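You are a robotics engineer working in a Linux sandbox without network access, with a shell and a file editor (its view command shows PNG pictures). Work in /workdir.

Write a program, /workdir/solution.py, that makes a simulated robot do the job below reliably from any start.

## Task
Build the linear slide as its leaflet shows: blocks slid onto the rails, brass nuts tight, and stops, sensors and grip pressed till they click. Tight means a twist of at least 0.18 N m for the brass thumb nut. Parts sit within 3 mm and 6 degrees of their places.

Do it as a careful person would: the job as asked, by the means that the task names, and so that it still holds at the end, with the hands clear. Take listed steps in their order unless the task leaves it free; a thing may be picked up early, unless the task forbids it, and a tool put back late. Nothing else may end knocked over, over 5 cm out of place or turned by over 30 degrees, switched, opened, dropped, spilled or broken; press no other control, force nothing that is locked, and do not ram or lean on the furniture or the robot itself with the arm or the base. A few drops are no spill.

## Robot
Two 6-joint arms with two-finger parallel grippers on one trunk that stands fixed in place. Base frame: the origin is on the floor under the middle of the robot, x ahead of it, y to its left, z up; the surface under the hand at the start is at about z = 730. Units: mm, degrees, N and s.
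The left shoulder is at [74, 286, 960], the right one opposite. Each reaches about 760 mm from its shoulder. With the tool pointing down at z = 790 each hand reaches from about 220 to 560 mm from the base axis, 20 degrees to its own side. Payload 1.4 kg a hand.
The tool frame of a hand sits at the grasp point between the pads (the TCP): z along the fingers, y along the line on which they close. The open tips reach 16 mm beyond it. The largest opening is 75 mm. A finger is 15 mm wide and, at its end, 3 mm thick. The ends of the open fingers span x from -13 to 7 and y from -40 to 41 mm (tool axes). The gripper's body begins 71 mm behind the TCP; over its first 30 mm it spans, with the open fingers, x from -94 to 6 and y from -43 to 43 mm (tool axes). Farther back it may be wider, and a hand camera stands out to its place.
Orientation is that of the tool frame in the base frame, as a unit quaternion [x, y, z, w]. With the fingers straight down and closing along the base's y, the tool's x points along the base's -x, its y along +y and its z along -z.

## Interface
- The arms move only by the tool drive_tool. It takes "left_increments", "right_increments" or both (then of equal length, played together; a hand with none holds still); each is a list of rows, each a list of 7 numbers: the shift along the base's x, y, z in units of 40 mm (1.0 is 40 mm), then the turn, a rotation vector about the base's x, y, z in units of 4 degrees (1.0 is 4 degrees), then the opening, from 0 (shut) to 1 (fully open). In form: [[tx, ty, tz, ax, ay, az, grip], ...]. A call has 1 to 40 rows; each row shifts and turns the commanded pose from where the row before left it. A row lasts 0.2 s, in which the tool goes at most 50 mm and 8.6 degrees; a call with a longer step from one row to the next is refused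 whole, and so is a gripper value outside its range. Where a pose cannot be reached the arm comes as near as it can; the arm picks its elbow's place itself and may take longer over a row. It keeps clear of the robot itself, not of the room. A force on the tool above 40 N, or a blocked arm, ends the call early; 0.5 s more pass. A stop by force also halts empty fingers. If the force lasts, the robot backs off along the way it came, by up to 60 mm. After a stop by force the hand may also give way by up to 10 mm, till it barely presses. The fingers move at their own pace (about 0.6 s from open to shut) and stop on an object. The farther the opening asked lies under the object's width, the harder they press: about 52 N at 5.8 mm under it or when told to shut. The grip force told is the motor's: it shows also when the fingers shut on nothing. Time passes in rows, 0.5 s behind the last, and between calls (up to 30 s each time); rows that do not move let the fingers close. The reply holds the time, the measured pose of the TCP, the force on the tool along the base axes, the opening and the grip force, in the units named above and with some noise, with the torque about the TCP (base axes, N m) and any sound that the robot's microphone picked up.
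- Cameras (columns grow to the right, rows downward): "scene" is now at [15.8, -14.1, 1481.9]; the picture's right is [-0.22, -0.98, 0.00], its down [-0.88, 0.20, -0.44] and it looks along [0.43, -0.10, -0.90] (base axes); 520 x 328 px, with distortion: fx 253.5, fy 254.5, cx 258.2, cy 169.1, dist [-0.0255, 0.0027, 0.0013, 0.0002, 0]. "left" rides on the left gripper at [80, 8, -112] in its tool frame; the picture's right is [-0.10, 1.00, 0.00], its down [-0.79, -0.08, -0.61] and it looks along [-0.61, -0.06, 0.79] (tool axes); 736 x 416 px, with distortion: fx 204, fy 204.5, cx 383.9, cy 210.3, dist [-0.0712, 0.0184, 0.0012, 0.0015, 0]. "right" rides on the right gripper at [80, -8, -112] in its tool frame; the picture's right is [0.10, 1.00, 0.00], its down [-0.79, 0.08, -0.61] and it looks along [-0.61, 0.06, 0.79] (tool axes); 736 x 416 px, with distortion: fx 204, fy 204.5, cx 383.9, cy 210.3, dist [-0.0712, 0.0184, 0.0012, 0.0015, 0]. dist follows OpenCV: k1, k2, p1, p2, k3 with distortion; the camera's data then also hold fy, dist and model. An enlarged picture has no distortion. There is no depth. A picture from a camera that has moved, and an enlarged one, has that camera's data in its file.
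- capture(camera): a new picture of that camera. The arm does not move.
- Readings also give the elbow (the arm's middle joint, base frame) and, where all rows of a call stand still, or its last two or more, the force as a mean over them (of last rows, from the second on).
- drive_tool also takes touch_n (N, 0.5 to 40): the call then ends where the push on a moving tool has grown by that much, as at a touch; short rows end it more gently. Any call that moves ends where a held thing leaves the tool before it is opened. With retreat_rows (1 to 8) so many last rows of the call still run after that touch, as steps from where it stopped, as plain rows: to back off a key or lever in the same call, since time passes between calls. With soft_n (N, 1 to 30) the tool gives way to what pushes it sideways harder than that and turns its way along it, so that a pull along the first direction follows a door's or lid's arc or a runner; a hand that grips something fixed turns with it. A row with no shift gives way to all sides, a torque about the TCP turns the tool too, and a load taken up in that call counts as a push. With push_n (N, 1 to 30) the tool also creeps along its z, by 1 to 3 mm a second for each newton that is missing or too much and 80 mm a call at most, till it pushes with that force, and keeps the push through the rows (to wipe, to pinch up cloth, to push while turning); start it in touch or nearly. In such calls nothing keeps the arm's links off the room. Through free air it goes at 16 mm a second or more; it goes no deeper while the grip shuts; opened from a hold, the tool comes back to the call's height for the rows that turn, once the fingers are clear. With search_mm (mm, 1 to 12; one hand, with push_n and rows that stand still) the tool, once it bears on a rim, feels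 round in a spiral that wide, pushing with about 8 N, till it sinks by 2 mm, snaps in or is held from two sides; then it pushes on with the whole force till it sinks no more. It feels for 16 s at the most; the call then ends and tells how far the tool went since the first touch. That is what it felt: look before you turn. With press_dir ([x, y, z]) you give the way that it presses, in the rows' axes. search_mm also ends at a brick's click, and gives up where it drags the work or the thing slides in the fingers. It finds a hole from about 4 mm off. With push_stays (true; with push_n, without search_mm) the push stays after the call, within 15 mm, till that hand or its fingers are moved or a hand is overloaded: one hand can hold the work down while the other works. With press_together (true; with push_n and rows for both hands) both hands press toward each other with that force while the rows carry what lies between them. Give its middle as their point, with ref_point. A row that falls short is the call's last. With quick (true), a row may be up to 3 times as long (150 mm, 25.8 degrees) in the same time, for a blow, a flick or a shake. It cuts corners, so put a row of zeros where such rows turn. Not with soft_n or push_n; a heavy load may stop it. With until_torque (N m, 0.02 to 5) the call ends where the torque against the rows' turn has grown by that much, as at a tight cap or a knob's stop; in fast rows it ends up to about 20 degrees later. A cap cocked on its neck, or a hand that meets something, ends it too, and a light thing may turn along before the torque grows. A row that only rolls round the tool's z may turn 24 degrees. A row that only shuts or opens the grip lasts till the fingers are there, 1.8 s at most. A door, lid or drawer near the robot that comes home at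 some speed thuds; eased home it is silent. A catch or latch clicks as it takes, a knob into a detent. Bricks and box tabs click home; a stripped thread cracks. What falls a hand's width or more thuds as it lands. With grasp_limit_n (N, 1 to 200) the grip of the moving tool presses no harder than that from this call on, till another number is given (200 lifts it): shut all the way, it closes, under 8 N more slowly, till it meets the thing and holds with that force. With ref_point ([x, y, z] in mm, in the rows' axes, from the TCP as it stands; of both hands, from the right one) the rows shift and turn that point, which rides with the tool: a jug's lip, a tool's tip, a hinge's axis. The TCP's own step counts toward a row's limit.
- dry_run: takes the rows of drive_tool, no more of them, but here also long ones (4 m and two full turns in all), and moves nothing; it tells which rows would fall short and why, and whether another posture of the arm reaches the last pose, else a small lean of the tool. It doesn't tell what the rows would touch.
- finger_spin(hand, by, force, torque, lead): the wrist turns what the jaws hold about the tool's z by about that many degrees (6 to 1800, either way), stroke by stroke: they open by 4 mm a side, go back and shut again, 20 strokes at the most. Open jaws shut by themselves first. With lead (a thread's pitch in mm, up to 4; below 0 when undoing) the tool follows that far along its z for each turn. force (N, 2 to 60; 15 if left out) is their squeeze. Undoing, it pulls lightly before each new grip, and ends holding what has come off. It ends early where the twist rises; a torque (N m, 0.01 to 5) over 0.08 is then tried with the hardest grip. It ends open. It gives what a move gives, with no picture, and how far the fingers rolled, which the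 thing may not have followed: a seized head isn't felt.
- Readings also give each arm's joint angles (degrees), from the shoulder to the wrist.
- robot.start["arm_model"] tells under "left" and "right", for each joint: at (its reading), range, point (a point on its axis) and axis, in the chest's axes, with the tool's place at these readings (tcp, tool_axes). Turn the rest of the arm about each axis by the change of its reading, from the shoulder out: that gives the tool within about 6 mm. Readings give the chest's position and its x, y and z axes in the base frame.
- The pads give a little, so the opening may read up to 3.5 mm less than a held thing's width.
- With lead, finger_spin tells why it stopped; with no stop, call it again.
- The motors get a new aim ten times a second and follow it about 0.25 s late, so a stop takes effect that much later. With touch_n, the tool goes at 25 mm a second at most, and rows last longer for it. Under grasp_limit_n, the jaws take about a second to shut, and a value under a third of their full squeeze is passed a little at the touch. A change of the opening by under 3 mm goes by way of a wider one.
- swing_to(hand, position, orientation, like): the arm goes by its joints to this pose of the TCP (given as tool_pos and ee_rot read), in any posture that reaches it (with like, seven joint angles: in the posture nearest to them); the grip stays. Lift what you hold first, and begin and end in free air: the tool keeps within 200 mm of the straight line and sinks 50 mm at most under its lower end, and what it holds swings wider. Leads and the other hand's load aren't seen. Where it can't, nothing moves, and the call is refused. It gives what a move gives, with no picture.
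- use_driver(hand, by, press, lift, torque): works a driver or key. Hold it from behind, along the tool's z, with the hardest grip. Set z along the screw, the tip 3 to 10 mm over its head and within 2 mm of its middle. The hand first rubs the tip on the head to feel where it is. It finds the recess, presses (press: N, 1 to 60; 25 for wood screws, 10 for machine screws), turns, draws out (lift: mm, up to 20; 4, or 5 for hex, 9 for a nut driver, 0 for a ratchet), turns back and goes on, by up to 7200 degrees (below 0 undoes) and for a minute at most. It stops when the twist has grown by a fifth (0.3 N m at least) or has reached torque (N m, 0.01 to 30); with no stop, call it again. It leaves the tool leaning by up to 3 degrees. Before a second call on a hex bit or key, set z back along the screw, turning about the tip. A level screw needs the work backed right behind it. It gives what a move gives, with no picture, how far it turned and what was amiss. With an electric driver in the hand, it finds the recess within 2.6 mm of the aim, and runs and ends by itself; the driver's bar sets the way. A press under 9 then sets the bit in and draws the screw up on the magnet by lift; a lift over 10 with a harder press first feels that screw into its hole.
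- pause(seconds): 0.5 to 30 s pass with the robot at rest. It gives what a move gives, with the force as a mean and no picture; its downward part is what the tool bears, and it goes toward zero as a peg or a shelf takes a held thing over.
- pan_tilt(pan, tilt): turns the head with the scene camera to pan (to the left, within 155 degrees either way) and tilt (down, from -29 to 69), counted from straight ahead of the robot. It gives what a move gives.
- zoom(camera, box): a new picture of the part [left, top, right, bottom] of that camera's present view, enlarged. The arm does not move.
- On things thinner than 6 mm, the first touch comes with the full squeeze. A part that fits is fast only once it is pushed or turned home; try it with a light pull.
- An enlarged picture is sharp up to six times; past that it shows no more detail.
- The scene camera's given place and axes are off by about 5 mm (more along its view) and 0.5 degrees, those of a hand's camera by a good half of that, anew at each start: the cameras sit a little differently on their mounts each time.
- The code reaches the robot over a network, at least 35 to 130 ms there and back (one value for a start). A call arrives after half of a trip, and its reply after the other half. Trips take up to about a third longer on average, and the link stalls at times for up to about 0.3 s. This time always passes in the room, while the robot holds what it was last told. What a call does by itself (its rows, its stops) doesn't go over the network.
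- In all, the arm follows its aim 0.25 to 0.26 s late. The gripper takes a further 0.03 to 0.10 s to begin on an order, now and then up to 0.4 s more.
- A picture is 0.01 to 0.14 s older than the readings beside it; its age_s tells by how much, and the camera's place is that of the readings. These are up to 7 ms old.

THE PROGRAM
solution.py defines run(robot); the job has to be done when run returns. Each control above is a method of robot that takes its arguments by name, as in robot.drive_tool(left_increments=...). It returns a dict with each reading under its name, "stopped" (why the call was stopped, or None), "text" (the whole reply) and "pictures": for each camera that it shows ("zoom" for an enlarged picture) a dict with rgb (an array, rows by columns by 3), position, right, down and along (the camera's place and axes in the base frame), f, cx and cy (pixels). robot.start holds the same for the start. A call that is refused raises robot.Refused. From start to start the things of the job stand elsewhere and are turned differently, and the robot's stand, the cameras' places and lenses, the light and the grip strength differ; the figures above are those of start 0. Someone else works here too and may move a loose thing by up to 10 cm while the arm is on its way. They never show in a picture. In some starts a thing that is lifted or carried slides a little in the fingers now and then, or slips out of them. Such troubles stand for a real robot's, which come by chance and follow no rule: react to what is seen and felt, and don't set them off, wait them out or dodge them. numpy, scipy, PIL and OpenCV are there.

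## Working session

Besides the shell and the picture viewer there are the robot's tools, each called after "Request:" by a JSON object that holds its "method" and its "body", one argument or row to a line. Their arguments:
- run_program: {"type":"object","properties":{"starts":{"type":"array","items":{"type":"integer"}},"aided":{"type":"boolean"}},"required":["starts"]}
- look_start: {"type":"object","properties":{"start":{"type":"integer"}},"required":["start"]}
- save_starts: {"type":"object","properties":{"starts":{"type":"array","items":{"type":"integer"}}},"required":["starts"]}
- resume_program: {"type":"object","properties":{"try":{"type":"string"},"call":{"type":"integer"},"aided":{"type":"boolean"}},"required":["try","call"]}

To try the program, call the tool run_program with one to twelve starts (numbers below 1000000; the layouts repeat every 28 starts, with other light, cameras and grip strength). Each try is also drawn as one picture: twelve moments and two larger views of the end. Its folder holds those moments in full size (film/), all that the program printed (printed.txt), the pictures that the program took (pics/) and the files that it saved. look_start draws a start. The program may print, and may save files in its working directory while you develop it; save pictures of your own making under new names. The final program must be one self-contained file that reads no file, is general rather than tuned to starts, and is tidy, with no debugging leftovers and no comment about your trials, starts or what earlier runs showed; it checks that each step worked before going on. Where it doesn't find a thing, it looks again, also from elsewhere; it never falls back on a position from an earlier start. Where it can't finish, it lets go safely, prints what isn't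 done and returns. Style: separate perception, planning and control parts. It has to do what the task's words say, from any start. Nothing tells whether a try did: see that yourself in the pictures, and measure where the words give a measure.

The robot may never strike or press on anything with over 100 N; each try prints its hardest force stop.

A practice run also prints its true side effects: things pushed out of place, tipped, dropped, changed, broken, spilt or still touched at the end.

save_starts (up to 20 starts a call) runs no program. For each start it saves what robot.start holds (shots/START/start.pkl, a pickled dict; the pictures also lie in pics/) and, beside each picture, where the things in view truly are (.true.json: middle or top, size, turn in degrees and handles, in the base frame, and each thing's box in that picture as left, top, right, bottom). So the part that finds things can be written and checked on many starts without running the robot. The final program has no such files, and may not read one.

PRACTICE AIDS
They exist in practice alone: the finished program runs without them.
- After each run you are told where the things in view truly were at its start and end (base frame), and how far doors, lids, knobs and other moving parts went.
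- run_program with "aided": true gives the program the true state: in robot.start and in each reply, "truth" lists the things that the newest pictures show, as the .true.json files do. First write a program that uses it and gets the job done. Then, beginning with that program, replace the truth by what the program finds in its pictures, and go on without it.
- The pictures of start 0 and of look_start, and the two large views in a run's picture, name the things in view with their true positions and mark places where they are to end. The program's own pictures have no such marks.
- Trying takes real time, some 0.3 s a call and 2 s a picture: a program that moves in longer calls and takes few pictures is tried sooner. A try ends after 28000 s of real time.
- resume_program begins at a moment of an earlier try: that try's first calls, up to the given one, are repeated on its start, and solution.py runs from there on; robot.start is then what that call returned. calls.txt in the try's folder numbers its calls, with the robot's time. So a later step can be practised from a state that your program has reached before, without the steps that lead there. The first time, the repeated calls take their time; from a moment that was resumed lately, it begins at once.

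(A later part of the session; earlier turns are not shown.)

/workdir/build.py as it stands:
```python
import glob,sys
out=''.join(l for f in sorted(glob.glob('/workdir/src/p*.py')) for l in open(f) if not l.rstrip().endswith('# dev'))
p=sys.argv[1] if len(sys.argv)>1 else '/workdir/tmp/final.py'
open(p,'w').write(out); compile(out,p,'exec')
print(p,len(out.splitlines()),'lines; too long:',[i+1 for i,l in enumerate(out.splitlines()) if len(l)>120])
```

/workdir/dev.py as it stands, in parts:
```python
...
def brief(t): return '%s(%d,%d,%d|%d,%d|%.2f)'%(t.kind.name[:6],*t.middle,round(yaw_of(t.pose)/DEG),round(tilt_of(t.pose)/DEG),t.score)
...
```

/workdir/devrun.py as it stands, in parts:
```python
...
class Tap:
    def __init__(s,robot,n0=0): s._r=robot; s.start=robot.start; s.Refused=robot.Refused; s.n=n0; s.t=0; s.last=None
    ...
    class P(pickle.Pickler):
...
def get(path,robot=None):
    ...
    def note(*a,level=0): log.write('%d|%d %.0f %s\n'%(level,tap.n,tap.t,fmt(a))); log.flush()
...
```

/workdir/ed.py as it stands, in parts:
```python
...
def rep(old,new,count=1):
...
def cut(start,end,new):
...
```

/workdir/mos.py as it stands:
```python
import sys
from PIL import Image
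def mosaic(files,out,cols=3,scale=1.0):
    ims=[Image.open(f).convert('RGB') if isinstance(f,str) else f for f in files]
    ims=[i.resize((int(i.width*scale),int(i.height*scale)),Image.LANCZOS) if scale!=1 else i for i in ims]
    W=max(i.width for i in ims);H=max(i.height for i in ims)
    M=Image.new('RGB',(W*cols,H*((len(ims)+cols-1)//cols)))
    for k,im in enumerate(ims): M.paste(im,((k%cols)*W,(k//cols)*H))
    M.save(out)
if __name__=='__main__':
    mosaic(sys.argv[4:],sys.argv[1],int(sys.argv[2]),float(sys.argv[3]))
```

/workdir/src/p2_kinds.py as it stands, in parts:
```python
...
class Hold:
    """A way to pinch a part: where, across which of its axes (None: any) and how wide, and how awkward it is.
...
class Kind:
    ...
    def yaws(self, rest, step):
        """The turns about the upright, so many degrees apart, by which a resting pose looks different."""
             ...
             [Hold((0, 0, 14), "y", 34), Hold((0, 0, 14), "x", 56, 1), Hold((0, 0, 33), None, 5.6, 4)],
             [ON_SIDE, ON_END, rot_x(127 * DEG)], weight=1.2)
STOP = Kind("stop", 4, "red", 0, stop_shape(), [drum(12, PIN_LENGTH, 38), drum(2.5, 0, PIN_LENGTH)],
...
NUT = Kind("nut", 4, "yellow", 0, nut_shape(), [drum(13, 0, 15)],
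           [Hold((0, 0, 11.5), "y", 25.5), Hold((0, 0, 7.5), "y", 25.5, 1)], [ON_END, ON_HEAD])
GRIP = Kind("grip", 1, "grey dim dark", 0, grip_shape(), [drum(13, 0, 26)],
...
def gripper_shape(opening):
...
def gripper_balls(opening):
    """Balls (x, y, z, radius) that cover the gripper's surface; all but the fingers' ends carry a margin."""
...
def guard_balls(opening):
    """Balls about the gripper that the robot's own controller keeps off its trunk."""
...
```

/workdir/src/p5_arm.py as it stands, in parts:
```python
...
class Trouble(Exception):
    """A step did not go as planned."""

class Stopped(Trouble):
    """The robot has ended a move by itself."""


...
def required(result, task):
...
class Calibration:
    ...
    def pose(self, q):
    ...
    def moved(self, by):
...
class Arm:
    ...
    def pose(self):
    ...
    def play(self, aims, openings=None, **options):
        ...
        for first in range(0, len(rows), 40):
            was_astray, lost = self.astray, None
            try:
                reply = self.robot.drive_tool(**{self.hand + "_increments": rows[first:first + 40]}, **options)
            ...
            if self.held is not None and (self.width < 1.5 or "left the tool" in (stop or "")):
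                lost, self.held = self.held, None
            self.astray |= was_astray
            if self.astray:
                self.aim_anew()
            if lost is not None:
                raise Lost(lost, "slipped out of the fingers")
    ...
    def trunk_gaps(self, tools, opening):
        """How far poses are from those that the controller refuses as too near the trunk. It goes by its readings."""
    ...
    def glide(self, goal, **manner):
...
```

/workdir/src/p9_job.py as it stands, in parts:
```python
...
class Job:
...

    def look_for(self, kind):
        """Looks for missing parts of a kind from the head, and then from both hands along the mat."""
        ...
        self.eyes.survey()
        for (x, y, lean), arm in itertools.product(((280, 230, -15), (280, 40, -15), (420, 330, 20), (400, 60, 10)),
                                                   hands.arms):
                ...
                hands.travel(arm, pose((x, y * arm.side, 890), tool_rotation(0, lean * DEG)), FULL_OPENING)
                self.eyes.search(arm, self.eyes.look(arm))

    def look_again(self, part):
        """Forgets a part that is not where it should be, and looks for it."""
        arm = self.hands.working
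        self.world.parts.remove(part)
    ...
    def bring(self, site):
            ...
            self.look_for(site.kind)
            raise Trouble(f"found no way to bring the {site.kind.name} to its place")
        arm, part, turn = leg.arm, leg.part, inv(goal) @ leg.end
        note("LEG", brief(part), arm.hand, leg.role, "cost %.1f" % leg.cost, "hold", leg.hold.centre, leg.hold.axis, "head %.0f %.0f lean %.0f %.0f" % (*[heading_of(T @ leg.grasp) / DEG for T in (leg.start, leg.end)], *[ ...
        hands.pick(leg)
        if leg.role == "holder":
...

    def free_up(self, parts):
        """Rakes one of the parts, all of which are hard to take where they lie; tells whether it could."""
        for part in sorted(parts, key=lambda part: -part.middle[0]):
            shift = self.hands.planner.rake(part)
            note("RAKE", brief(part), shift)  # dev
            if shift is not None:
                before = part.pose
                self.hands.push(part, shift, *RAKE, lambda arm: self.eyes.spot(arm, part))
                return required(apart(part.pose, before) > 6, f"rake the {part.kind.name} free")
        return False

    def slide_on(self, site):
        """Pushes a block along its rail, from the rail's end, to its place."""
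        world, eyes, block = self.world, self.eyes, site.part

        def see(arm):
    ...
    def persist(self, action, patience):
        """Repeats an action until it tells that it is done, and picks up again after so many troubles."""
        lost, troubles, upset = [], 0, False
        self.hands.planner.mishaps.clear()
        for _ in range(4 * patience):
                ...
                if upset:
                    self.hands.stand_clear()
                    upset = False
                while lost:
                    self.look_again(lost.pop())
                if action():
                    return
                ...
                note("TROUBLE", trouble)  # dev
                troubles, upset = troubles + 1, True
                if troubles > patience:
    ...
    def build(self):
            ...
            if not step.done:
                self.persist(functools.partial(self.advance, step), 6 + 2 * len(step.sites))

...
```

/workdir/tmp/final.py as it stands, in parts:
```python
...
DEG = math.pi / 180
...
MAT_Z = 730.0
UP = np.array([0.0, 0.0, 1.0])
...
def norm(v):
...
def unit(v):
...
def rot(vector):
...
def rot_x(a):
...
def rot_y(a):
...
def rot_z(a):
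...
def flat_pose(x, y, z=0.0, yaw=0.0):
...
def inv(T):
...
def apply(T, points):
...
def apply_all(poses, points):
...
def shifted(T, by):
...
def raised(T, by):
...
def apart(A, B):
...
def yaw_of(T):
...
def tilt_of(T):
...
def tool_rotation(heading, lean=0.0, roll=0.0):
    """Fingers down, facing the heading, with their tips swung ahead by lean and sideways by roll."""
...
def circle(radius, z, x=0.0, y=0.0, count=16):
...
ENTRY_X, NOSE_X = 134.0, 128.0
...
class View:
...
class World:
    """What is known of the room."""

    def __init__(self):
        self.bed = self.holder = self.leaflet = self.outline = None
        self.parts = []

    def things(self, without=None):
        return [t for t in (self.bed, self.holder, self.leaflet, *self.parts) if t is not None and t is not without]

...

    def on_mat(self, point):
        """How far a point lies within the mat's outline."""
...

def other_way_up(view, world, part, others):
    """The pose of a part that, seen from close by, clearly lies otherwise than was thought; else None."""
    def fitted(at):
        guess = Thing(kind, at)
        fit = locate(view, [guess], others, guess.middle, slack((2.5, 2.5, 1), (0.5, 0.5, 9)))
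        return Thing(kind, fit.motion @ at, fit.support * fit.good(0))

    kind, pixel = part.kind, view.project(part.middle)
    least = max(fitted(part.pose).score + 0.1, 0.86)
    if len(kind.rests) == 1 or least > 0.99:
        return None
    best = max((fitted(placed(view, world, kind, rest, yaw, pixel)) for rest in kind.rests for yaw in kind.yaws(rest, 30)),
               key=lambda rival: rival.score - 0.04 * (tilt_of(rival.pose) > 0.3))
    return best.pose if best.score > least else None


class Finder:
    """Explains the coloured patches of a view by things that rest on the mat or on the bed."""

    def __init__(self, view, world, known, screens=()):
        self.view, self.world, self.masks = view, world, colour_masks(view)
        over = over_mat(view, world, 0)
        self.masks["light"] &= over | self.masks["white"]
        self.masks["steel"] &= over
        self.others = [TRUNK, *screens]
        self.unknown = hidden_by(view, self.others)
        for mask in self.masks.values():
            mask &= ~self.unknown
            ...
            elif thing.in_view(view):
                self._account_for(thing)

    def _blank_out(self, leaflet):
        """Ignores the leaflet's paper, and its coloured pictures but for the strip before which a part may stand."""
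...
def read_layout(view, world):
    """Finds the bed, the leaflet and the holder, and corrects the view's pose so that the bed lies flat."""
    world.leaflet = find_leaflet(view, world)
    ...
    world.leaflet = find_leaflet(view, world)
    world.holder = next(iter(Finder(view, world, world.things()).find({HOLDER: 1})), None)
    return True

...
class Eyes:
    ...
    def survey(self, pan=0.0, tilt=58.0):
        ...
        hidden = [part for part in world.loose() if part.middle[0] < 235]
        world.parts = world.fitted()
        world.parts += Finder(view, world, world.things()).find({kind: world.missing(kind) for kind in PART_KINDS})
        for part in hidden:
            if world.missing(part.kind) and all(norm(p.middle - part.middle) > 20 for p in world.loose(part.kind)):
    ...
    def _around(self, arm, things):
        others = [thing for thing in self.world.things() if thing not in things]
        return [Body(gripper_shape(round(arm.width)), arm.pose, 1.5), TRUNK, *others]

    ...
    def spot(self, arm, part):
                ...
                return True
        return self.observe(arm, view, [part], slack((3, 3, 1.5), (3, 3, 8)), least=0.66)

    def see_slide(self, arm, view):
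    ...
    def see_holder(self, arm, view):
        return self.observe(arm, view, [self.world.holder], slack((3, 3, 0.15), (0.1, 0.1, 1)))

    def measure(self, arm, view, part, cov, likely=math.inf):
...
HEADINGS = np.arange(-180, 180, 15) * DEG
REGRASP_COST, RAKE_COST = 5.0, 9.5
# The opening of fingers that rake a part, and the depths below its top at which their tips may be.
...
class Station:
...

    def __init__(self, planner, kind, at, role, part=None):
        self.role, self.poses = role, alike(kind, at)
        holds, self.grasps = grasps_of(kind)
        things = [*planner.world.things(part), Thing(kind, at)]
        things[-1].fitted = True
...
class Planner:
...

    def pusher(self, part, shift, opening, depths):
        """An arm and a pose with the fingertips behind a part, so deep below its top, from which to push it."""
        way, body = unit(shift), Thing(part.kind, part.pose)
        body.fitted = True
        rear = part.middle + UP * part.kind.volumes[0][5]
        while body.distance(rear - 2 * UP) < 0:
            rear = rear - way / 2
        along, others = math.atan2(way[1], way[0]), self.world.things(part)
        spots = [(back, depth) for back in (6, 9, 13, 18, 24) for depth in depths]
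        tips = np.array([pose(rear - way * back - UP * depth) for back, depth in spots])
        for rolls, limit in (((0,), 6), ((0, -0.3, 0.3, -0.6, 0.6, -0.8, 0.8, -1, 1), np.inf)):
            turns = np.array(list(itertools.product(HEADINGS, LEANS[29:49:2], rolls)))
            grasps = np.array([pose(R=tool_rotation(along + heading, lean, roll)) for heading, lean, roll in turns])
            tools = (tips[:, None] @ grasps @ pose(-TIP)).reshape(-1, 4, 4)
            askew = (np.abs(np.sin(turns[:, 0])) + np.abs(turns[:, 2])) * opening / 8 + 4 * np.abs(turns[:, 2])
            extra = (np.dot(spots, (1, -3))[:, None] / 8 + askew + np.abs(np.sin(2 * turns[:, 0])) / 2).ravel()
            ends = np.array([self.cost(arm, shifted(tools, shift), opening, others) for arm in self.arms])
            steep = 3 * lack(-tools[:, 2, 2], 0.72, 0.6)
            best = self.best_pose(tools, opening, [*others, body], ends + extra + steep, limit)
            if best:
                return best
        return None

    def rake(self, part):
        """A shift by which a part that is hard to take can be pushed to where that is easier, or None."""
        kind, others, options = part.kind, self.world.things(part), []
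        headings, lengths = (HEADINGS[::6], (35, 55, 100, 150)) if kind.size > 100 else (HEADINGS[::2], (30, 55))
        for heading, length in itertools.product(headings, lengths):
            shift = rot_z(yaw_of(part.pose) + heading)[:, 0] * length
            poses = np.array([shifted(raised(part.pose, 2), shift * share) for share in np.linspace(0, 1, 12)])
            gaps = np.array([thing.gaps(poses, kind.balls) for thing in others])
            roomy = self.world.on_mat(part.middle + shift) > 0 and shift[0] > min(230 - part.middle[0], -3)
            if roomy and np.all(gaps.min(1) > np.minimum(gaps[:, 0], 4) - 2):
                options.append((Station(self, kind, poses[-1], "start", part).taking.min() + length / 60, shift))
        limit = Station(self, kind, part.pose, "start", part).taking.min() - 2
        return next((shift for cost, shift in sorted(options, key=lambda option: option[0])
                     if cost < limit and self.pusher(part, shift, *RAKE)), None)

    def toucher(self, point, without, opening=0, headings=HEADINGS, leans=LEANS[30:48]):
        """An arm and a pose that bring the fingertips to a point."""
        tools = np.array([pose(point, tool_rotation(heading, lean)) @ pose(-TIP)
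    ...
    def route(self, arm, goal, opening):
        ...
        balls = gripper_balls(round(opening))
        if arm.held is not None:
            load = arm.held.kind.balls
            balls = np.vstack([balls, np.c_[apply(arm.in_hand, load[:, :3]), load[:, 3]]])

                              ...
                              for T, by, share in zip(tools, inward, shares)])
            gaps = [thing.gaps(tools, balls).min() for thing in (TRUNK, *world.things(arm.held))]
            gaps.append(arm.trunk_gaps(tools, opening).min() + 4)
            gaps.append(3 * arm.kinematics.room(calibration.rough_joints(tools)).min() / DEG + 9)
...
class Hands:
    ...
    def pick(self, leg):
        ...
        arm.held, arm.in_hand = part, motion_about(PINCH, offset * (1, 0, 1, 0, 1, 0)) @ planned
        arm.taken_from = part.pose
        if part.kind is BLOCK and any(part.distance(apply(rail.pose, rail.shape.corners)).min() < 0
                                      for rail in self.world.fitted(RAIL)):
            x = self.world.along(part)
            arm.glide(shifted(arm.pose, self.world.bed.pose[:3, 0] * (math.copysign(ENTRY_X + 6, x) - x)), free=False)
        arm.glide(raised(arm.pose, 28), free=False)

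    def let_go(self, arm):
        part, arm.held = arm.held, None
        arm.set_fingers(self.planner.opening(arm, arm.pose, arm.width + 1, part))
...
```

```bash
cd /workdir && ./L 037_start28 150 175 | cut -c1-200; grep -E '^2\|16[6-9] ' runs/037_start28/log.txt | cut -c1-400
```

```text
151 219 see bed 3 0.94 715 [0.36 -0.2 0.2] [-0.0 -0.0 0.0] chi 1
151 219 measure block 0.95 202 [0.17 0.2 -0.0] [0.1 0.0 0.3]
151 219 block [-30.55 36.39 15.9] 1.53
153 220 see bed 3 0.91 718 [-0.18 0.1 -0.1] [0.0 0.0 -0.] chi 1
153 220 measure block 0.97 202 [-0.09 -0.0 -0.0] [0.0 0.0 0.0]
153 220 block [-30.21 36.3 15.94] 1.58
155 221 see bed 3 0.92 725 [0.12 -0.2 -0.0] [0. -0. -0.0] chi 1
155 221 measure block 0.95 215 [0.07 0.2 -0.0] [0.0 -0.0 -0.0]
155 221 block [-27.42 36.37 15.9] 1.57
158 224 see bed 3 0.93 776 [0.11 0.6 0.5] [0.0 0.0 -0.0] chi 2
158 224 measure block 0.91 258 [0.07 -0.0 -0.1] [0.0 0.0 -0.1]
158 224 block [-27.37 36.43 15.9] 1.39
158 224 SITE block [28.2 36. 16.]
158 224 LEG block(279,-363,741|94,0|0.95) right site cost 1.2 hold [0. 0. 14.] y head -86 90 lean 10 10 [444.19 -148.93 744.]
160 230 RESYNC True [-0.11 -0.29 -0.4 -0.0 -0.0 -0.0]
163 234 see block 1 0.98 400 [-0.53 -5.8 1.1] [-0.2 -0.0 0.2] chi 3
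165 237 settle [-0.23 -0.47 2.5] 2
166 237 see block 1 0.96 406 [0.89 0.1 0.2] [-0.0 0.0 -0.0] chi 0
168 239 STOPPED stopped in row 5 (right hand): the force on the tool passed its limit at 40 N (the readings are from after the stop); the commanded pose is now the measured one [0.17 4.1 0.75 -5.9 -0.
168 239 TROUBLE stopped in row 5 (right hand): the force on the tool passed its limit at 40 N (the readings are from after the stop); the commanded pose is now the measured one
169 241 SITE block [28.2 36. 16.]
169 241 LEG block(519,-254,740|115,0|0.94) right site cost 1.2 hold [0. 0. 14.] y head -65 90 lean 10 10 [444.19 -148.93 744.]
172 245 see block 1 0.94 402 [1.32 -2.7 -0.5] [-0.2 -0.1 0.0] chi 2
173 247 settle [-1.29 0.08 -2.4] 1
174 247 see block 1 0.90 407 [-0.39 -0.5 -0.6] [-0.1 -0.0 -0.0] chi 2
2|167 238    > right joints allow a turn about the tool's z of: [50.0, -200.0] / stops so far: 1, the hardest at 40 N / stopped in row 5 (right hand): the force on the tool passed its limit at 40 N (the readings are from after the stop); the commanded pose is now the measured one
2|168 239    > stops so far: 1, the hardest at 40 N
2|169 241    > right joints allow a turn about the tool's z of: [50.0, -200.0] / stops so far: 1, the hardest at 40 N
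```

```bash
cd /workdir && export OMP_NUM_THREADS=1 && cat > tmp/a.py <<'E'
from dev import *
import devrun
j=devrun.get('runs/037_start27/v/state0059.pkl'); w=j.world; P=j.hands.planner
print([brief(t) for t in w.things()])
part=w.loose(RAIL)[0]; kind=RAIL; others=w.things(part)
for heading, length in itertools.product(HEADINGS[::6], (35, 55, 100, 150)):
    shift = rot_z(yaw_of(part.pose) + heading)[:, 0] * length
    poses = np.array([shifted(raised(part.pose, 2), shift * share) for share in np.linspace(0, 1, 12)])
    gaps = np.array([thing.gaps(poses, kind.balls) for thing in others])
    print(shift, round(w.on_mat(part.middle+shift)), [o.kind.name for o,g in zip(others,gaps.min(1)) if g<2], Station(P,kind,poses[-1],'start',part).taking.min(), P.pusher(part,shift,*RAKE) is not None)
E
PYTHONPATH=. python tmp/a.py; python show.py 037_start28 163 166 172; grep -E '^[0-9]\|16[4-8] ' runs/037_start28/log.txt | cut -c1-330
```

```text
2|164 236    > right joints allow a turn about the tool's z of: [50.0, -200.0]
1|164 236 follow r run [-0.66  5.73  2.39 -7.59 -0.15  1.19] miss [ 0.02 -0.61 -0.48  0.19  0.24  0.18] lead [-0.43  1.32  0.9  -1.12 -0.83  0.88] q [-22.86   4.71  56.61 -68.28  -8.87 -65.18] 12.00 True None
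2|165 237    > right joints allow a turn about the tool's z of: [50.0, -200.0]
1|165 237 trim r [ 0.    0.    0.   -0.84  0.09  0.15] [-0.1   0.1  -0.02  0.08 -0.24 -0.24] [-0.41  0.    0.    0.    0.    0.14]
0|165 237  settle [-0.23 -0.47  2.57] 2
0|166 237   see block 1 0.96 406 [0.89 0.17 0.21] [-0.07  0.01 -0.04] chi 0
2|167 238    > right joints allow a turn about the tool's z of: [50.0, -200.0] / stops so far: 1, the hardest at 40 N / stopped in row 5 (right hand): the force on the tool passed its limit at 40 N (the readings are from after the stop); the commanded pose is now the measured one
2|168 239    > stops so far: 1, the hardest at 40 N
1|168 239 RESYNC True [-0.07 -0.01 -0.04  0.06  0.09  0.04]
0|168 239 STOPPED stopped in row 5 (right hand): the force on the tool passed its limit at 40 N (the readings are from after the stop); the commanded pose is now the measured one [ 0.17  4.1   0.75 -5.97 -0.11 -0.22]
0|168 239 TROUBLE stopped in row 5 (right hand): the force on the tool passed its limit at 40 N (the readings are from after the stop); the commanded pose is now the measured oneTraceback (most recent call last):
  File "/workdir/tmp/a.py", line 1, in <module>
    from dev import *
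  File "/workdir/dev.py", line 3, in <module>
    for f in sorted(glob.glob('/workdir/src/p*.py')): exec(compile(open(f).read(),f,'exec'))
                                                      ~~~~^^^^^^^^^^^^^^^^^^^^^^^^^^^^^^^^^^
  File "/workdir/src/p0_head.py", line 11, in <module>
    import cv2
ModuleNotFoundError: No module named 'cv2'
```

View /workdir/tmp/m.png

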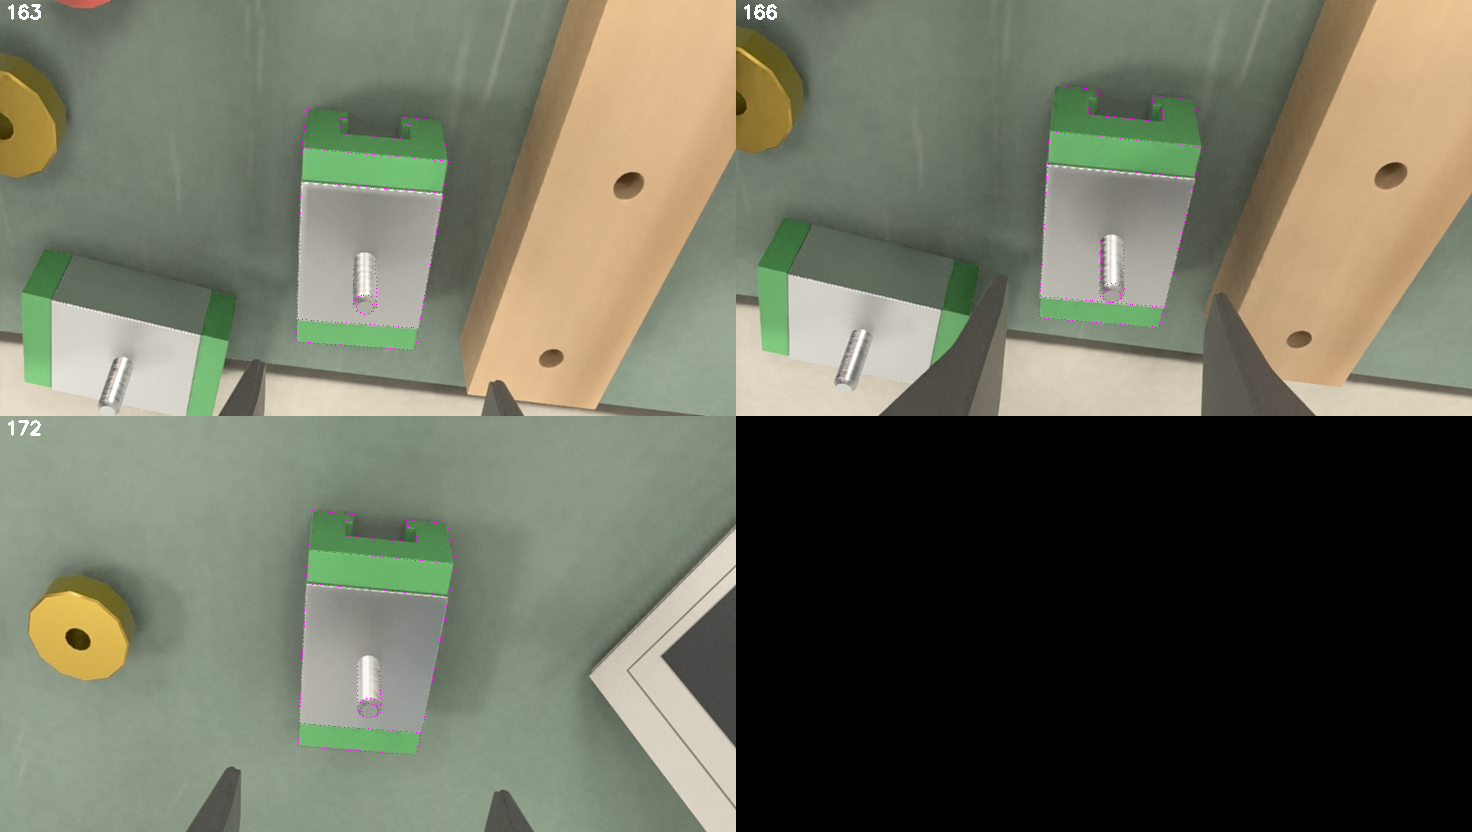

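```bash
cd /workdir && export OMP_NUM_THREADS=1 && cat > P <<'E'
#!/bin/bash
OMP_NUM_THREADS=1 PYTHONPATH=$PYTHONPATH:/workdir exec python "$@"
E
chmod +x P; ./P tmp/a.py; cat > tmp/b.py <<'E'
from dev import *
import devrun
for d in sorted(glob.glob('runs/03[017]_start*')):
    f=sorted(glob.glob(d+'/v/state*'))[0]
    w=devrun.get(f).world
    print(d,w.holder and brief(w.holder), w.leaflet is not None,{k.name:w.missing(k) for k in PART_KINDS if w.missing(k)})
E
./P tmp/b.py; ls runs/037_start28
```

```text
['bed(406,131,737|-90,0|1.00)', 'holder(332,-158,742|90,0|0.99)', 'leafle(701,147,775|-90,0|1.00)', 'table(571,466,734|43,0|0.96)', 'rail(442,131,751|-90,0|0.98)', 'scale (277,372,736|-79,0|0.95)', 'block(614,-146,741|155,0|0.94)', 'block(460,-167,740|117,0|0.93)', 'block(494,-87,740|113,0|0.93)', 'block(555,-222,740|141,0|0.93)', 'stop(429,-96,759|0,0|0.94)', 'stop(407,-237,760|0,0|0.94)', 'stop(278,-54,759|0,0|0.94)', 'stop(377,-156,759|0,0|0.93)', 'yellow(225,260,742|165,0|0.92)', 'nut(278,-6,737|0,0|0.89)', 'nut(215,-95,737|0,0|0.85)', 'nut(247,-198,737|0,0|0.84)', 'blue s(217,303,742|131,0|0.96)', 'grip(270,519,743|0,0|0.76)', 'nut(189,-154,737|0,0|0.94)', 'rail(177,151,736|86,0|0.98)']
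[ -2.45 -34.91   0.  ] 49 [] inf True
[ -3.85 -54.87   0.  ] 48 [] inf True
[ -7.   -99.75   0.  ] 45 [] inf True
[ -10.49 -149.63    0.  ] 42 [] inf True
[34.91 -2.45  0.  ] 87 ['yellow sensor'] 6.781573822109758 False
[54.87 -3.85  0.  ] 107 ['yellow sensor'] 0.1747373685192156 False
[99.75 -7.    0.  ] 151 ['yellow sensor'] 0.02356517715296045 False
[149.63 -10.49   0.  ] 201 ['bed', 'yellow sensor'] inf False
[ 2.45 34.91  0.  ] 54 [] inf True
[ 3.85 54.87  0.  ] 55 [] inf True
[ 7.   99.75  0.  ] 58 [] inf True
[ 10.49 149.63   0.  ] 62 [] inf True
[-34.91   2.45   0.  ] 17 [] inf True
[-54.87   3.85   0.  ] -3 [] inf True
[-99.75   7.     0.  ] -48 [] inf False
[-149.63   10.49    0.  ] -98 [] inf False
runs/030_start10 holder(324,-259,742|89,0|0.99) True {}
runs/030_start11 holder(439,-163,742|91,0|1.00) True {}
runs/030_start14 holder(430,-257,742|90,0|0.99) True {}
runs/030_start17 holder(436,-309,742|90,0|1.00) True {}
runs/030_start19 holder(424,-311,742|90,0|1.00) True {}
runs/030_start2 holder(385,-315,742|90,0|1.00) True {}
runs/030_start8 holder(338,-361,742|90,0|0.98) True {}
runs/030_start9 holder(382,-308,742|90,0|0.97) True {}
runs/031_start12 holder(439,-166,742|90,0|1.00) True {}
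runs/031_start13 holder(331,-357,742|90,0|0.99) True {'rail': 1}
runs/031_start15 holder(326,-328,742|90,0|0.75) True {'stop': 1}
runs/031_start16 holder(335,-261,742|90,0|0.92) True {}
runs/031_start18 holder(435,-259,742|90,0|0.99) True {}
runs/031_start20 holder(339,-215,742|89,0|0.97) True {}
runs/031_start21 holder(380,-210,742|90,0|0.99) True {}
runs/031_start22 holder(377,-155,742|90,0|0.95) True {}
runs/031_start23 holder(336,-317,742|90,0|0.99) True {}
runs/031_start24 holder(389,-216,742|90,0|1.00) True {}
runs/031_start25 holder(429,-161,742|91,0|1.00) False {'table': 1, 'rail': 1, 'yellow sensor': 1, 'blue sensor': 1, 'grip': 1}
runs/031_start26 holder(387,-321,742|90,0|0.97) True {}
runs/037_start24 holder(389,-216,742|90,0|1.00) True {}
runs/037_start25 holder(429,-160,742|91,0|0.99) True {}
runs/037_start27 holder(332,-158,742|90,0|0.99) True {}
runs/037_start28 holder(336,-305,742|90,0|0.98) True {}
runs/037_start29 holder(339,-266,742|90,0|0.99) True {}
runs/037_start31 holder(415,-207,742|90,0|0.97) True {}
runs/037_start32 holder(378,-169,742|89,0|0.92) True {}
runs/037_start33 holder(329,-254,742|95,0|0.99) True {}
runs/037_start34 holder(473,-204,742|90,0|0.99) True {}
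runs/037_start35 holder(395,-351,742|91,0|0.99) True {}
runs/037_start37 holder(389,-314,742|90,0|0.98) True {}
runs/037_start38 holder(329,-257,742|90,0|0.99) True {}
calls.txt
film
film.png
log.txt
pics
printed.txt
solution.py
v
```

```bash
cd /workdir && cat > tmp/a.py <<'E'
from dev import *
import devrun
j=devrun.get('runs/037_start27/v/state0059.pkl'); w=j.world; P=j.hands.planner
part=w.loose(RAIL)[0]; kind=RAIL; others=w.things(part)
shift=np.array([34.91,-2.45,0]);opening=9;depths=RAKE[1]
way, body = unit(shift), Thing(part.kind, part.pose); body.fitted=True
rear = part.middle + UP * part.kind.volumes[0][5]
while body.distance(rear - 2 * UP) < 0: rear = rear - way / 2
along=math.atan2(way[1], way[0])
spots = [(back, depth) for back in (6, 9, 13, 18, 24) for depth in depths]
tips = np.array([pose(rear - way * back - UP * depth) for back, depth in spots])
turns = np.array(list(itertools.product(HEADINGS, LEANS[29:49:2], (0, -0.3, 0.3, -0.6, 0.6, -0.8, 0.8, -1, 1))))
grasps = np.array([pose(R=tool_rotation(along + heading, lean, roll)) for heading, lean, roll in turns])
tools = (tips[:, None] @ grasps @ pose(-TIP)).reshape(-1, 4, 4)
balls=gripper_balls(9)
for arm in P.arms:
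    ok=np.isfinite(P.effort(arm,tools))&(-tools[:,2,2]>0.6)&((apply_all(tools, balls[:, :3])[..., 2] - balls[:, 3]).min(1) - MAT_Z>1)
    print(ok.sum()); ok&=body.gaps(tools,balls)>0.3; print(ok.sum())
    i=np.flatnonzero(ok); T=tools[i]
    g=np.minimum(*[arm.trunk_gaps(raised(T, rise), opening) for rise in (0, 8)]); s=TRUNK.gaps(T,SIGHT_BALLS)
    for k in np.argsort(-g)[:8]: print(arm.hand,spots[i[k]//len(turns)],turns[i[k]%len(turns)]/DEG,g[k].round(1),s[k].round(1),TRUNK.gaps(T[k:k+1],guard_balls(9)))
E
./P tmp/a.py
```

```text
6603
3623
left (18, 4) [-90.    15.   -45.84] 2.5 31.1 [8.26]
left (18, 4) [ 90.   -15.    45.84] 0.9 28.4 [6.78]
left (18, 4) [-75.     5.   -45.84] 0.6 26.1 [7.09]
left (18, 4) [90.   -5.   45.84] -0.1 28.3 [8.23]
left (18, 4) [-75.    15.   -45.84] -0.4 25.4 [3.8]
left (18, 4) [-90.     5.   -45.84] -0.7 30.2 [6.39]
left (18, 4) [-75.    25.   -45.84] -1.1 24.5 [0.16]
left (24, 4) [-90.    25.   -45.84] -1.2 29.8 [1.68]
4933
3209
right (18, 4) [90.   15.   45.84] 3.6 28.8 [6.4]
right (18, 4) [75.    5.   45.84] 1.7 22.2 [5.]
right (18, 4) [  0. -25.   0.] 0.7 -16.2 [3.47]
right (13, 4) [90.    5.   34.38] 0.2 24.2 [1.92]
right (13, 4) [90.   15.   34.38] -0.5 24.2 [-0.13]
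right (24, 4) [90.   15.   45.84] -0.8 25.0 [0.52]
right (18, 4) [75.   15.   45.84] -1.4 19.0 [0.48]
right (24, 4) [105.    25.    45.84] -1.8 31.5 [2.26]
```

```bash
cd /workdir && cat > tmp/a.py <<'E'
from dev import *
import devrun,dev
dev.note=lambda *a,level=0:None
j=devrun.get('runs/037_start27/v/state0059.pkl'); w=j.world; P=j.hands.planner
print(w.outline[:,0].round().tolist())
w.parts=[]; w.holder=None
for kind in [[NUT,BLUE,GRIP],[STOP,BLOCK]][int(sys.argv[1])]:
    for x in (168,176,186):
        s=''
        for y in range(0,551,50):
            p=Thing(kind,flat_pose(x,y,MAT_Z,0.5)); w.parts=[p]
            c=Station(P,kind,p.pose,'start',p).taking.min()
            s+='%4.0f'%c if c<RAKE_COST else ('   R' if P.rake(p) is not None else '%3.0f!'%c)
        print(kind.name[:5],x,s,flush=True)
E
./P tmp/a.py 0 > tmp/o0 & ./P tmp/a.py 1 > tmp/o1; wait; cat tmp/o0; tail -n +2 tmp/o1
```

```text
[[847.0, 541.0], [791.0, 546.0], [701.0, 549.0], [321.0, 546.0], [231.0, 543.0], [134.0, 540.0], [127.0, 520.0], [124.0, -250.0], [131.0, -265.0], [134.0, -265.0], [232.0, -271.0], [301.0, -272.0], [495.0, -275.0], [716.0, -273.0], [768.0, -271.0], [815.0, -268.0], [836.0, -261.0], [843.0, -247.0]]
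nut 168    4   4   5   5   5   4   4   4   4   3   1   0
nut 176    3   3   3   3   3   3   2   2   3   2   1   0
nut 186    2   2   2   2   2   2   2   2   2   2   0   0
blue  168    6   6   6   6   6   6   6   5   5   3   1   0
blue  176    4   4   4   4   4   4   4   4   3   2   1   0
blue  186    3   3   3   3   3   3   3   3   3   2   1   0
grip 168    5   5   5   5   5   5   4   4   4   3   1   0
grip 176    3   3   3   3   3   3   3   2   2   2   1   0
grip 186    2   2   2   2   2   2   2   2   2   2   0   0
stop 168    8   8   9   9   8   8   8   7   7   4   0   0
stop 176    5   5   5   5   5   5   5   4   4   3   0   0
stop 186    2   3   3   3   3   3   2   2   2   1   0   0
block 168  10! 11! 12! 12! 11! 11! 11! 10!   9   3   1   0
block 176    7   7   8   8   7   7   6   6   5   2   1   0
block 186    5   5   4   4   4   3   3   3   3   2   1   0
```

```bash
cd /workdir && cat runs/03[017]_start*/log.txt | grep TROUBLE | cut -d' ' -f4- | cut -c1-70 | sed -E 's/[0-9]+/N/g' | sort | uniq -c | sort -rn | head -60; for d in runs/03[017]_start*; do grep -A40 -E 'TROUBLE the (rail|scale bar|table) slipped' $d/log.txt | grep -E 'slipped|search' | head -3 | cut -c1-150 | sed "s|^|${d#runs/} |"; done
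```

```text
     30 the nut is not where it was seen
     20 the block is not where it was seen
     20 could not find a rail
     13 could not tighten the nut
     12 could not find a block
     10 found no way to bring the rail to its place
     10 could not find a stop
      7 the stop is not where it was seen
      7 the nut slipped out of the fingers
      7 the grip is not where it was seen
      6 the grip does not go in
      6 the block did not go where it was pushed
      6 stopped in row N (left hand): the held thing left the tool; the comma
      5 the stop lies otherwise than it seemed
      5 the rail is not where it was seen
      5 the block slipped out of the fingers
      4 the nut does not go in
      3 the table slipped out of the fingers
      3 the table does not go in
      3 the block does not run onto its rail
      2 the nut lies otherwise than it seemed
      1 the yellow sensor lies otherwise than it seemed
      1 the stop slipped out of the fingers
      1 the stop did not go where it was pushed
      1 the right arm fell short
      1 the rail did not go where it was pushed
      1 the block was not caught between the fingers
      1 the block lies otherwise than it seemed
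      1 stopped in row N (right hand): the held thing left the tool; the comm
      1 stopped in row N (right hand): the force on the tool passed its limit 
      1 could not run the nut down
      1 could not find the bed
      1 could not bring the right hand to its place
      1 could not bring the left hand to its place
031_start15 0|565 708 TROUBLE the table slipped out of the fingers
031_start15 0|567 710 search left ['table(477,215,733|153,0|0.97)']
031_start20 0|583 847 TROUBLE the table slipped out of the fingers
031_start20 0|586 848 search left ['table(527,383,733|150,0|0.97)']
031_start23 0|526 749 TROUBLE the table slipped out of the fingers
031_start23 0|529 751 search left ['table(484,315,733|143,0|0.96)']
```

```bash
cd /workdir && cat > tmp/e.py <<'E'
from ed import *
rep("[ON_SIDE, ON_END, rot_x(127 * DEG)], weight=1.2)","[ON_SIDE, ON_END, rot_x(127 * DEG), rot_y(142.4 * DEG)], weight=1.2)")
rep('''Hold((0, 0, 7.5), "y", 25.5, 1)], [ON_END, ON_HEAD])''','''Hold((0, 0, 7.5), "y", 25.5, 1)], [ON_END, ON_HEAD, rot_y(41.3 * DEG)])''')
rep('''        self.parts = []

    def things''','''        self.parts, self.misses = [], []

    def things''')
rep('''    def on_mat(self, point):''','''    def doubts(self, part):
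        """How often a close look has lately failed to make out a part at this one's place."""
        return sum(norm(place - part.middle) < 25 for place in self.misses)

    def on_mat(self, point):''')
cut('def other_way_up(','class Finder:','''def other_way_up(view, world, part, others):
    """The pose of a part that, seen from close by, clearly lies otherwise than was thought; else None."""
    def fitted(at, cov):
        guess = Thing(kind, at)
        fit = locate(view, [guess], others, guess.middle, cov)
        return Thing(kind, fit.motion @ at, fit.support * fit.good(0))

    kind, pixel, resting = part.kind, view.project(part.middle), slack((2.5, 2.5, 1), (0.5, 0.5, 9))
    own = fitted(part.pose, resting).score
    least = max(own + 0.1, 0.86)
    if len(kind.rests) == 1 or least > 0.99:
        return None
    poses = [pose(R=rot_z(yaw)) @ rest for rest in kind.rests for yaw in kind.yaws(rest, 30)]
    rounds = [(poses, resting)]
    if own < 0.7 and world.doubts(part):
        # It may lean on something.
        tips = [rot(axis * 22 * DEG) for axis in circle(1, 0, count=5)]
        rounds.append(([kind.resting(tip @ at[:3, :3]) for at in poses for tip in tips], slack((2.5, 2.5, 2), 8)))
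    for poses, cov in rounds:
        best = max((fitted(placed(view, world, kind, at, 0, pixel), cov) for at in poses),
                   key=lambda rival: rival.score - 0.04 * (tilt_of(rival.pose) > 0.3))
        if best.score > least:
            return best.pose
    return None


''')
rep('''                self._account_for(thing)
                yield thing''','''                self._account_for(thing)
                if world.doubts(thing) < 4:
                    yield thing''')
rep('''    """Finds the bed, the leaflet and the holder, and corrects''','''    """Finds the bed and the leaflet, and corrects''')
rep('''    world.holder = next(iter(Finder(view, world, world.things()).find({HOLDER: 1})), None)
''','')
rep('''        world.parts = world.fitted()
''','''        world.parts = world.fitted()
        world.holder = next(iter(Finder(view, world, world.things(world.holder)).find({HOLDER: 1})), world.holder)
''')
rep('''        return self.observe(arm, view, [part], slack((3, 3, 1.5), (3, 3, 8)), least=0.66)
''','''        if self.observe(arm, view, [part], slack((3, 3, 1.5), (3, 3, 8)), least=0.66):
            return True
        self.world.misses.append(part.middle)
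        return False
''')
rep('''        return self.observe(arm, view, [self.world.holder], slack((3, 3, 0.15), (0.1, 0.1, 1)))
''','''        holder, cov = self.world.holder, slack((3, 3, 0.15), (0.1, 0.1, 1))
        if not (self.observe(arm, view, [holder], cov) or self.observe(arm, self.look(arm), [holder], cov)):
            raise Surprise("the holder is not where it was seen")
        view.pose = arm.pose @ arm.mount
        return True
''')
rep('''class Stopped(Trouble):''','''class Surprise(Trouble):
    """The room may no longer be as it was seen."""


class Stopped(Surprise):''')
rep('''            was_astray, lost = self.astray, None
''','''            was_astray, was_wide, lost = self.astray, self.width, None
''')
rep('''                lost, self.held = self.held, None
''','''                lost, self.held = self.held, None
            elif self.held is not None and self.width < was_wide - 4:
                self.in_hand = inv(self.pose) @ raised(self.held.pose, -20 * (self.width < 8))
                stop = f"the {self.held.kind.name} has slid in the fingers"
''')
# planning
cut('    def pusher(self','    def toucher(','''    def pusher(self, part, shift, opening, depths):
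        """An arm and a pose with the fingertips behind a part, so deep below its top, from which to push it."""
        way, body = unit(shift), Thing(part.kind, part.pose)
        body.fitted = True
        along, others = math.atan2(way[1], way[0]), self.world.things(part)
        spots = [(back, depth) for back in (6, 9, 13, 18, 24) for depth in depths]
        ways = [(0, (0,), 6), (0, ROLLS, np.inf)]
        if part.kind in (RAIL, BAR):
            ways += [(math.copysign(share * part.kind.size, part.pose[0, 0]), ROLLS, np.inf) for share in (0.25, 0.42)]
        for aside, rolls, limit in ways:
            rear = part.middle + UP * part.kind.volumes[0][5] + part.pose[:3, 0] * aside
            while body.distance(rear - 2 * UP) < 0:
                rear = rear - way / 2
            tips = np.array([pose(rear - way * back - UP * depth) for back, depth in spots])
            turns = np.array(list(itertools.product(HEADINGS, LEANS[29:49:2], rolls)))
            grasps = np.array([pose(R=tool_rotation(along + heading, lean, roll)) for heading, lean, roll in turns])
            tools = (tips[:, None] @ grasps @ pose(-TIP)).reshape(-1, 4, 4)
            askew = (np.abs(np.sin(turns[:, 0])) + np.abs(turns[:, 2])) * opening / 8 + 4 * np.abs(turns[:, 2])
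            extra = (np.dot(spots, (1, -3))[:, None] / 8 + askew + np.abs(np.sin(2 * turns[:, 0])) / 2).ravel()
            staying = [thing for thing in others if thing not in self.in_the_way(part, shift)]
            ends = np.array([self.cost(arm, shifted(tools, shift), opening, staying) for arm in self.arms])
            steep = 3 * lack(-tools[:, 2, 2], 0.72, 0.6)
            best = self.best_pose(tools, opening, [*others, body], ends + extra + steep, limit)
            if best:
                return best
        return None

    def in_the_way(self, part, shift):
        """The things that a part meets when it is pushed by a shift."""
        poses = np.array([shifted(raised(part.pose, 2), shift * share) for share in np.linspace(0, 1, 12)])
        gaps = {thing: thing.gaps(poses, part.kind.balls) for thing in self.world.things(part)}
        return [thing for thing, gap in gaps.items() if gap.min() < np.clip(gap[0], -4, 4) - 2]

    def rake(self, part):
        """A shift by which a part that is hard to take, or to make out, can be pushed to a better place, or None."""
        world, kind, options = self.world, part.kind, []
        headings, lengths = (HEADINGS[::6], (35, 55, 100, 150)) if kind.size > 100 else (HEADINGS[::2], (30, 55))
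        for heading, length in itertools.product(headings, lengths):
            shift = rot_z(yaw_of(part.pose) + heading)[:, 0] * length
            met = self.in_the_way(part, shift)
            roomy = world.on_mat(part.middle + shift) > 0 and shift[0] > min(230 - part.middle[0], -3)
            if roomy and all(thing in world.loose() for thing in met):
                taking = Station(self, kind, shifted(part.pose, shift + 2 * UP), "start", part, *met).taking.min()
                options.append((taking + length / 60, sum(8 if thing.kind is STOP else 4 for thing in met), shift))
        limit = np.inf if world.doubts(part) > 1 else Station(self, kind, part.pose, "start", part).taking.min() - 2
        return next((shift for cost, harm, shift in sorted(options, key=lambda option: option[0] + option[1])
                     if cost + harm < limit and self.pusher(part, shift, *RAKE)), None)

    def way_out(self, part):
        """The shift along the ground after which a part can be lifted without taking a neighbour with it."""
        def room(shift):
            way = [shift / 2, *(shift + UP * height for height in range(0, 44, 4))]
            poses = np.array([shifted(part.pose, by) for by in way])
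            return min([4] + [thing.gaps(poses, part.kind.balls).min() for thing in others]) - norm(shift) / 8

        others = [thing for thing in self.world.things(part) if not thing.covers(part.middle)]
        return max([np.zeros(3), *circle(14, 0, count=8)], key=room)

''')
rep('''            staying = [thing for thing in others if thing not in self.in_the_way(part, shift)]
''','')
rep('''        spots = [(back, depth) for back in (6, 9, 13, 18, 24) for depth in depths]
''','''        yielding = set(self.in_the_way(part, shift)) & set(self.world.loose())
        staying = [thing for thing in others if thing not in yielding]
        spots = [(back, depth) for back in (6, 9, 13, 18, 24) for depth in depths]
''')
rep('''REGRASP_COST, RAKE_COST''','''ROLLS = (0, -0.3, 0.3, -0.6, 0.6, -0.8, 0.8, -1, 1)
REGRASP_COST, RAKE_COST''')
rep('''    def __init__(self, planner, kind, at, role, part=None):''','''    def __init__(self, planner, kind, at, role, *gone):''')
rep('''        things = [*planner.world.things(part), Thing(kind, at)]''','''        things = [*planner.world.things(*gone), Thing(kind, at)]''')
rep('''    def things(self, without=None):
        return [t for t in (self.bed, self.holder, self.leaflet, *self.parts) if t is not None and t is not without]''','''    def things(self, *without):
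        return [t for t in (self.bed, self.holder, self.leaflet, *self.parts) if t is not None and t not in without]''')
rep('''        others = [thing for thing in self.world.things() if thing not in things]
        return [Body(gripper_shape(round(arm.width)), arm.pose, 1.5), TRUNK, *others]''','''        return [Body(gripper_shape(round(arm.width)), arm.pose, 1.5), TRUNK, *self.world.things(*things)]''')
rep('''            gaps = [thing.gaps(tools, balls).min() for thing in (TRUNK, *world.things(arm.held))]
''','''            gaps = [thing.gaps(tools, balls).min() - 22 * (thing in tottery)
                    for thing in (TRUNK, *world.things(arm.held))]
''')
rep('''        if arm.held is not None:
            load = arm.held.kind.balls
''','''        tottery = world.loose(STOP) if arm.held is not None else []
        if arm.held is not None:
            load = arm.held.kind.balls
''')
rep('''        arm.taken_from = part.pose
''','''        arm.taken_from = part.pose
        self.world.misses.clear()
''')
rep('''(math.copysign(ENTRY_X + 6, x) - x)), free=False)
''','''(math.copysign(ENTRY_X + 6, x) - x)), free=False)
        elif not self.world.bed.covers(part.middle) and self.planner.way_out(part).any():
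            note("WAYOUT", self.planner.way_out(part))  # dev
            arm.glide(shifted(arm.pose, self.planner.way_out(part) + UP), pace=6.0, free=False)
''')
# job
cut('    def look_for(self','        for (x, y, lean), arm in','''    def look_around(self):
        for arm in self.hands.arms:
            self.hands.park(arm)
        self.eyes.survey()

    def look_for(self, kind):
        """Looks for missing parts of a kind from the head, and then from both hands along the mat."""
        world, hands = self.world, self.hands
        self.look_around()
''')
rep('''                self.eyes.search(arm, self.eyes.look(arm))

''','''                self.eyes.search(arm, self.eyes.look(arm))
        if not world.loose(kind):
            world.misses.clear()

''')
rep('''            raise Trouble(f"found no way to bring the {site.kind.name} to its place")
''','''            raise Trouble(f"found no way to bring the {site.kind.name} to its place")
        if world.doubts(leg.part) > 1 and self.free_up([leg.part]):
            return
''')
cut('    def free_up(','    def slide_on(','''    def free_up(self, parts):
        """Rakes one of the parts, all of which are hard to take where they lie; tells whether it could."""
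        world, hands = self.world, self.hands
        for part in sorted(parts, key=lambda part: -part.middle[0]):
            shift = hands.planner.rake(part)
            note("RAKE", brief(part), shift)  # dev
            if shift is not None:
                before, met = part.pose, hands.planner.in_the_way(part, shift)
                hands.push(part, shift, *RAKE, lambda arm: self.eyes.spot(arm, part) or world.doubts(part) > 1)
                if met:
                    self.look_around()
                return required(apart(part.pose, before) > 6, f"rake the {part.kind.name} free")
        return False

''')
rep('''        lost, troubles, upset = [], 0, False
''','''        lost, troubles, upset = [], 0, None
''')
rep('''                    self.hands.stand_clear()
                    upset = False
''','''                    self.hands.stand_clear()
                    if isinstance(upset, Surprise):
                        self.look_around()
                    upset = None
''')
rep("troubles, upset = troubles + 1, True","troubles, upset = troubles + 1, trouble")
rep("6 + 2 * len(step.sites))","9 + 2 * len(step.sites))")
E
./P tmp/e.py; python build.py; cat > tmp/a.py <<'E'
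from dev import *
import devrun
j=devrun.get('runs/037_start27/v/state0059.pkl'); w=j.world; P=j.hands.planner; w.misses=[]
part=w.loose(RAIL)[0]; t=time.time(); r=P.rake(part); print(r,time.time()-t)
a,T=P.pusher(part,r,*RAKE); print(a.hand,T,apply(T,TIP),a.trunk_gaps(T[None],9))
E
./P tmp/a.py; cat c24.py
```

```text
/workdir/tmp/final.py 2886 lines; too long: []
[54.87 -3.85  0.  ] 9.972727537155151
left [[ -0.01  -0.69  -0.72 168.53]
 [ -1.     0.05  -0.04 240.84]
 [  0.06   0.72  -0.69 751.1 ]
 [  0.     0.     0.     1.  ]] [157.03 240.25 740.  ] [8.36]
"""re-run the finder on recorded surveys and list differences"""
from c21 import *
for r in sys.argv[1:]:
    r,i=(r+':0').split(':')[:2]; v,w=survey(r,int(i)); old=w.loose(); w.parts=w.fitted(); t=time.time()
    new=Finder(v,w,w.things()).find({k:w.missing(k) for k in PART_KINDS})
    same=lambda a,b:a.kind is b.kind and norm(a.middle-b.middle)<4 and abs(tilt_of(a.pose)-tilt_of(b.pose))<.2
    print(r,len(new),'%.0fs'%(time.time()-t),'-',[brief(a) for a in old if not any(same(a,b) for b in new)],'+',[brief(a) for a in new if not any(same(a,b) for b in old)])
```

```bash
cd /workdir && cat > tmp/e.py <<'E'
from ed import *
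rep('''class Surprise(Trouble):
    """The room may no longer be as it was seen."""


class Stopped(Surprise):''','''class Stopped(Trouble):''')
rep('''        self.parts, self.misses = [], []
''','''        self.parts, self.misses = [], []
        self.stale = False
''')
rep('''    """What is known of the room."""''','''    """What is known of the room. It is stale once there is a sign that things have moved."""''')
rep('''            raise Surprise("the holder''','''            self.world.stale = True
            raise Trouble("the holder''')
rep('''        world.parts = world.fitted()
''','''        world.parts, world.stale = world.fitted(), False
''')
rep('''                before, met = part.pose, hands.planner.in_the_way(part, shift)
''','''                before, world.stale = part.pose, bool(hands.planner.in_the_way(part, shift))
''')
rep('''                if met:
                    self.look_around()
''','')
rep("lost, troubles, upset = [], 0, None","lost, troubles, upset = [], 0, False")
rep('''                    if isinstance(upset, Surprise):
                        self.look_around()
                    upset = None
                while lost:
                    self.look_again(lost.pop())
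''','''                    upset = False
                while lost:
                    self.look_again(lost.pop())
                if self.world.stale:
                    self.look_around()
''')
rep('''                troubles, upset = troubles + 1, trouble
''','''                troubles, upset = troubles + 1, True
                self.world.stale |= isinstance(trouble, Stopped)
''')
rep('''            return min([4] + [thing.gaps(poses, part.kind.balls).min() for thing in others]) - norm(shift) / 8

        others = [thing for thing in self.world.things(part) if not thing.covers(part.middle)]
''','''            gaps = [thing.gaps(poses, part.kind.balls).min() for thing in self.world.things(part)]
            return min(4, *gaps) - norm(shift) / 8

''')
rep("elif not self.world.bed.covers(part.middle) and self","elif self.world.ground(part.middle) == MAT_Z and self")
E
./P tmp/e.py; python build.py; cat c21.py | head -20; cat > tmp/a.py <<'E'
from dev import *
import devrun
for f in sorted(glob.glob('runs/037_start24/v/state*'))[:3]:
    j=devrun.get(f); w=j.world; P=j.hands.planner
    print(f,[(brief(p),P.way_out(p)) for p in w.loose() if P.way_out(p).any()])
E
./P tmp/a.py
```

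```text
/workdir/tmp/final.py 2883 lines; too long: []
"""c21.py run:survey_index[:colour] ... : survey picture and mask"""
from dev import *
import dev,devrun
dev.note=lambda *a,level=0:None
def survey(r,i):
    f=sorted(glob.glob('runs/%s/v/*_survey.pkl'%r))[i]; v,w=devrun.get(f); v.rgb=np.array(Image.open('runs/%s/v/survey%s.png'%(r,os.path.basename(f)[:4]))); return v,w
if __name__=='__main__':
  rows=[]
  for a in sys.argv[1:]:
    r,i,c=a.split(':'); v,w=survey(r,int(i)); m=colour_masks(v)[c]
    print(r,[brief(p) for p in w.parts if p.kind in(RAIL,BAR,TABLE,BLOCK)])
    im=overlay(v,w.parts)
    row=np.hstack([im,np.dstack([m*255]*3).astype(np.uint8)]); rows.append(cv2.resize(row,(1800,int(1800*row.shape[0]/row.shape[1])),interpolation=cv2.INTER_AREA))
  save(np.vstack(rows))
runs/037_start24/v/state0025.pkl []
runs/037_start24/v/state0060.pkl []
runs/037_start24/v/state0065.pkl [('stop(236,-36,759|0,0|0.94)', array([-14.,   0.,   0.])), ('rail(269,50,737|74,0|0.94)', array([ 9.9, -9.9,  0. ]))]
```

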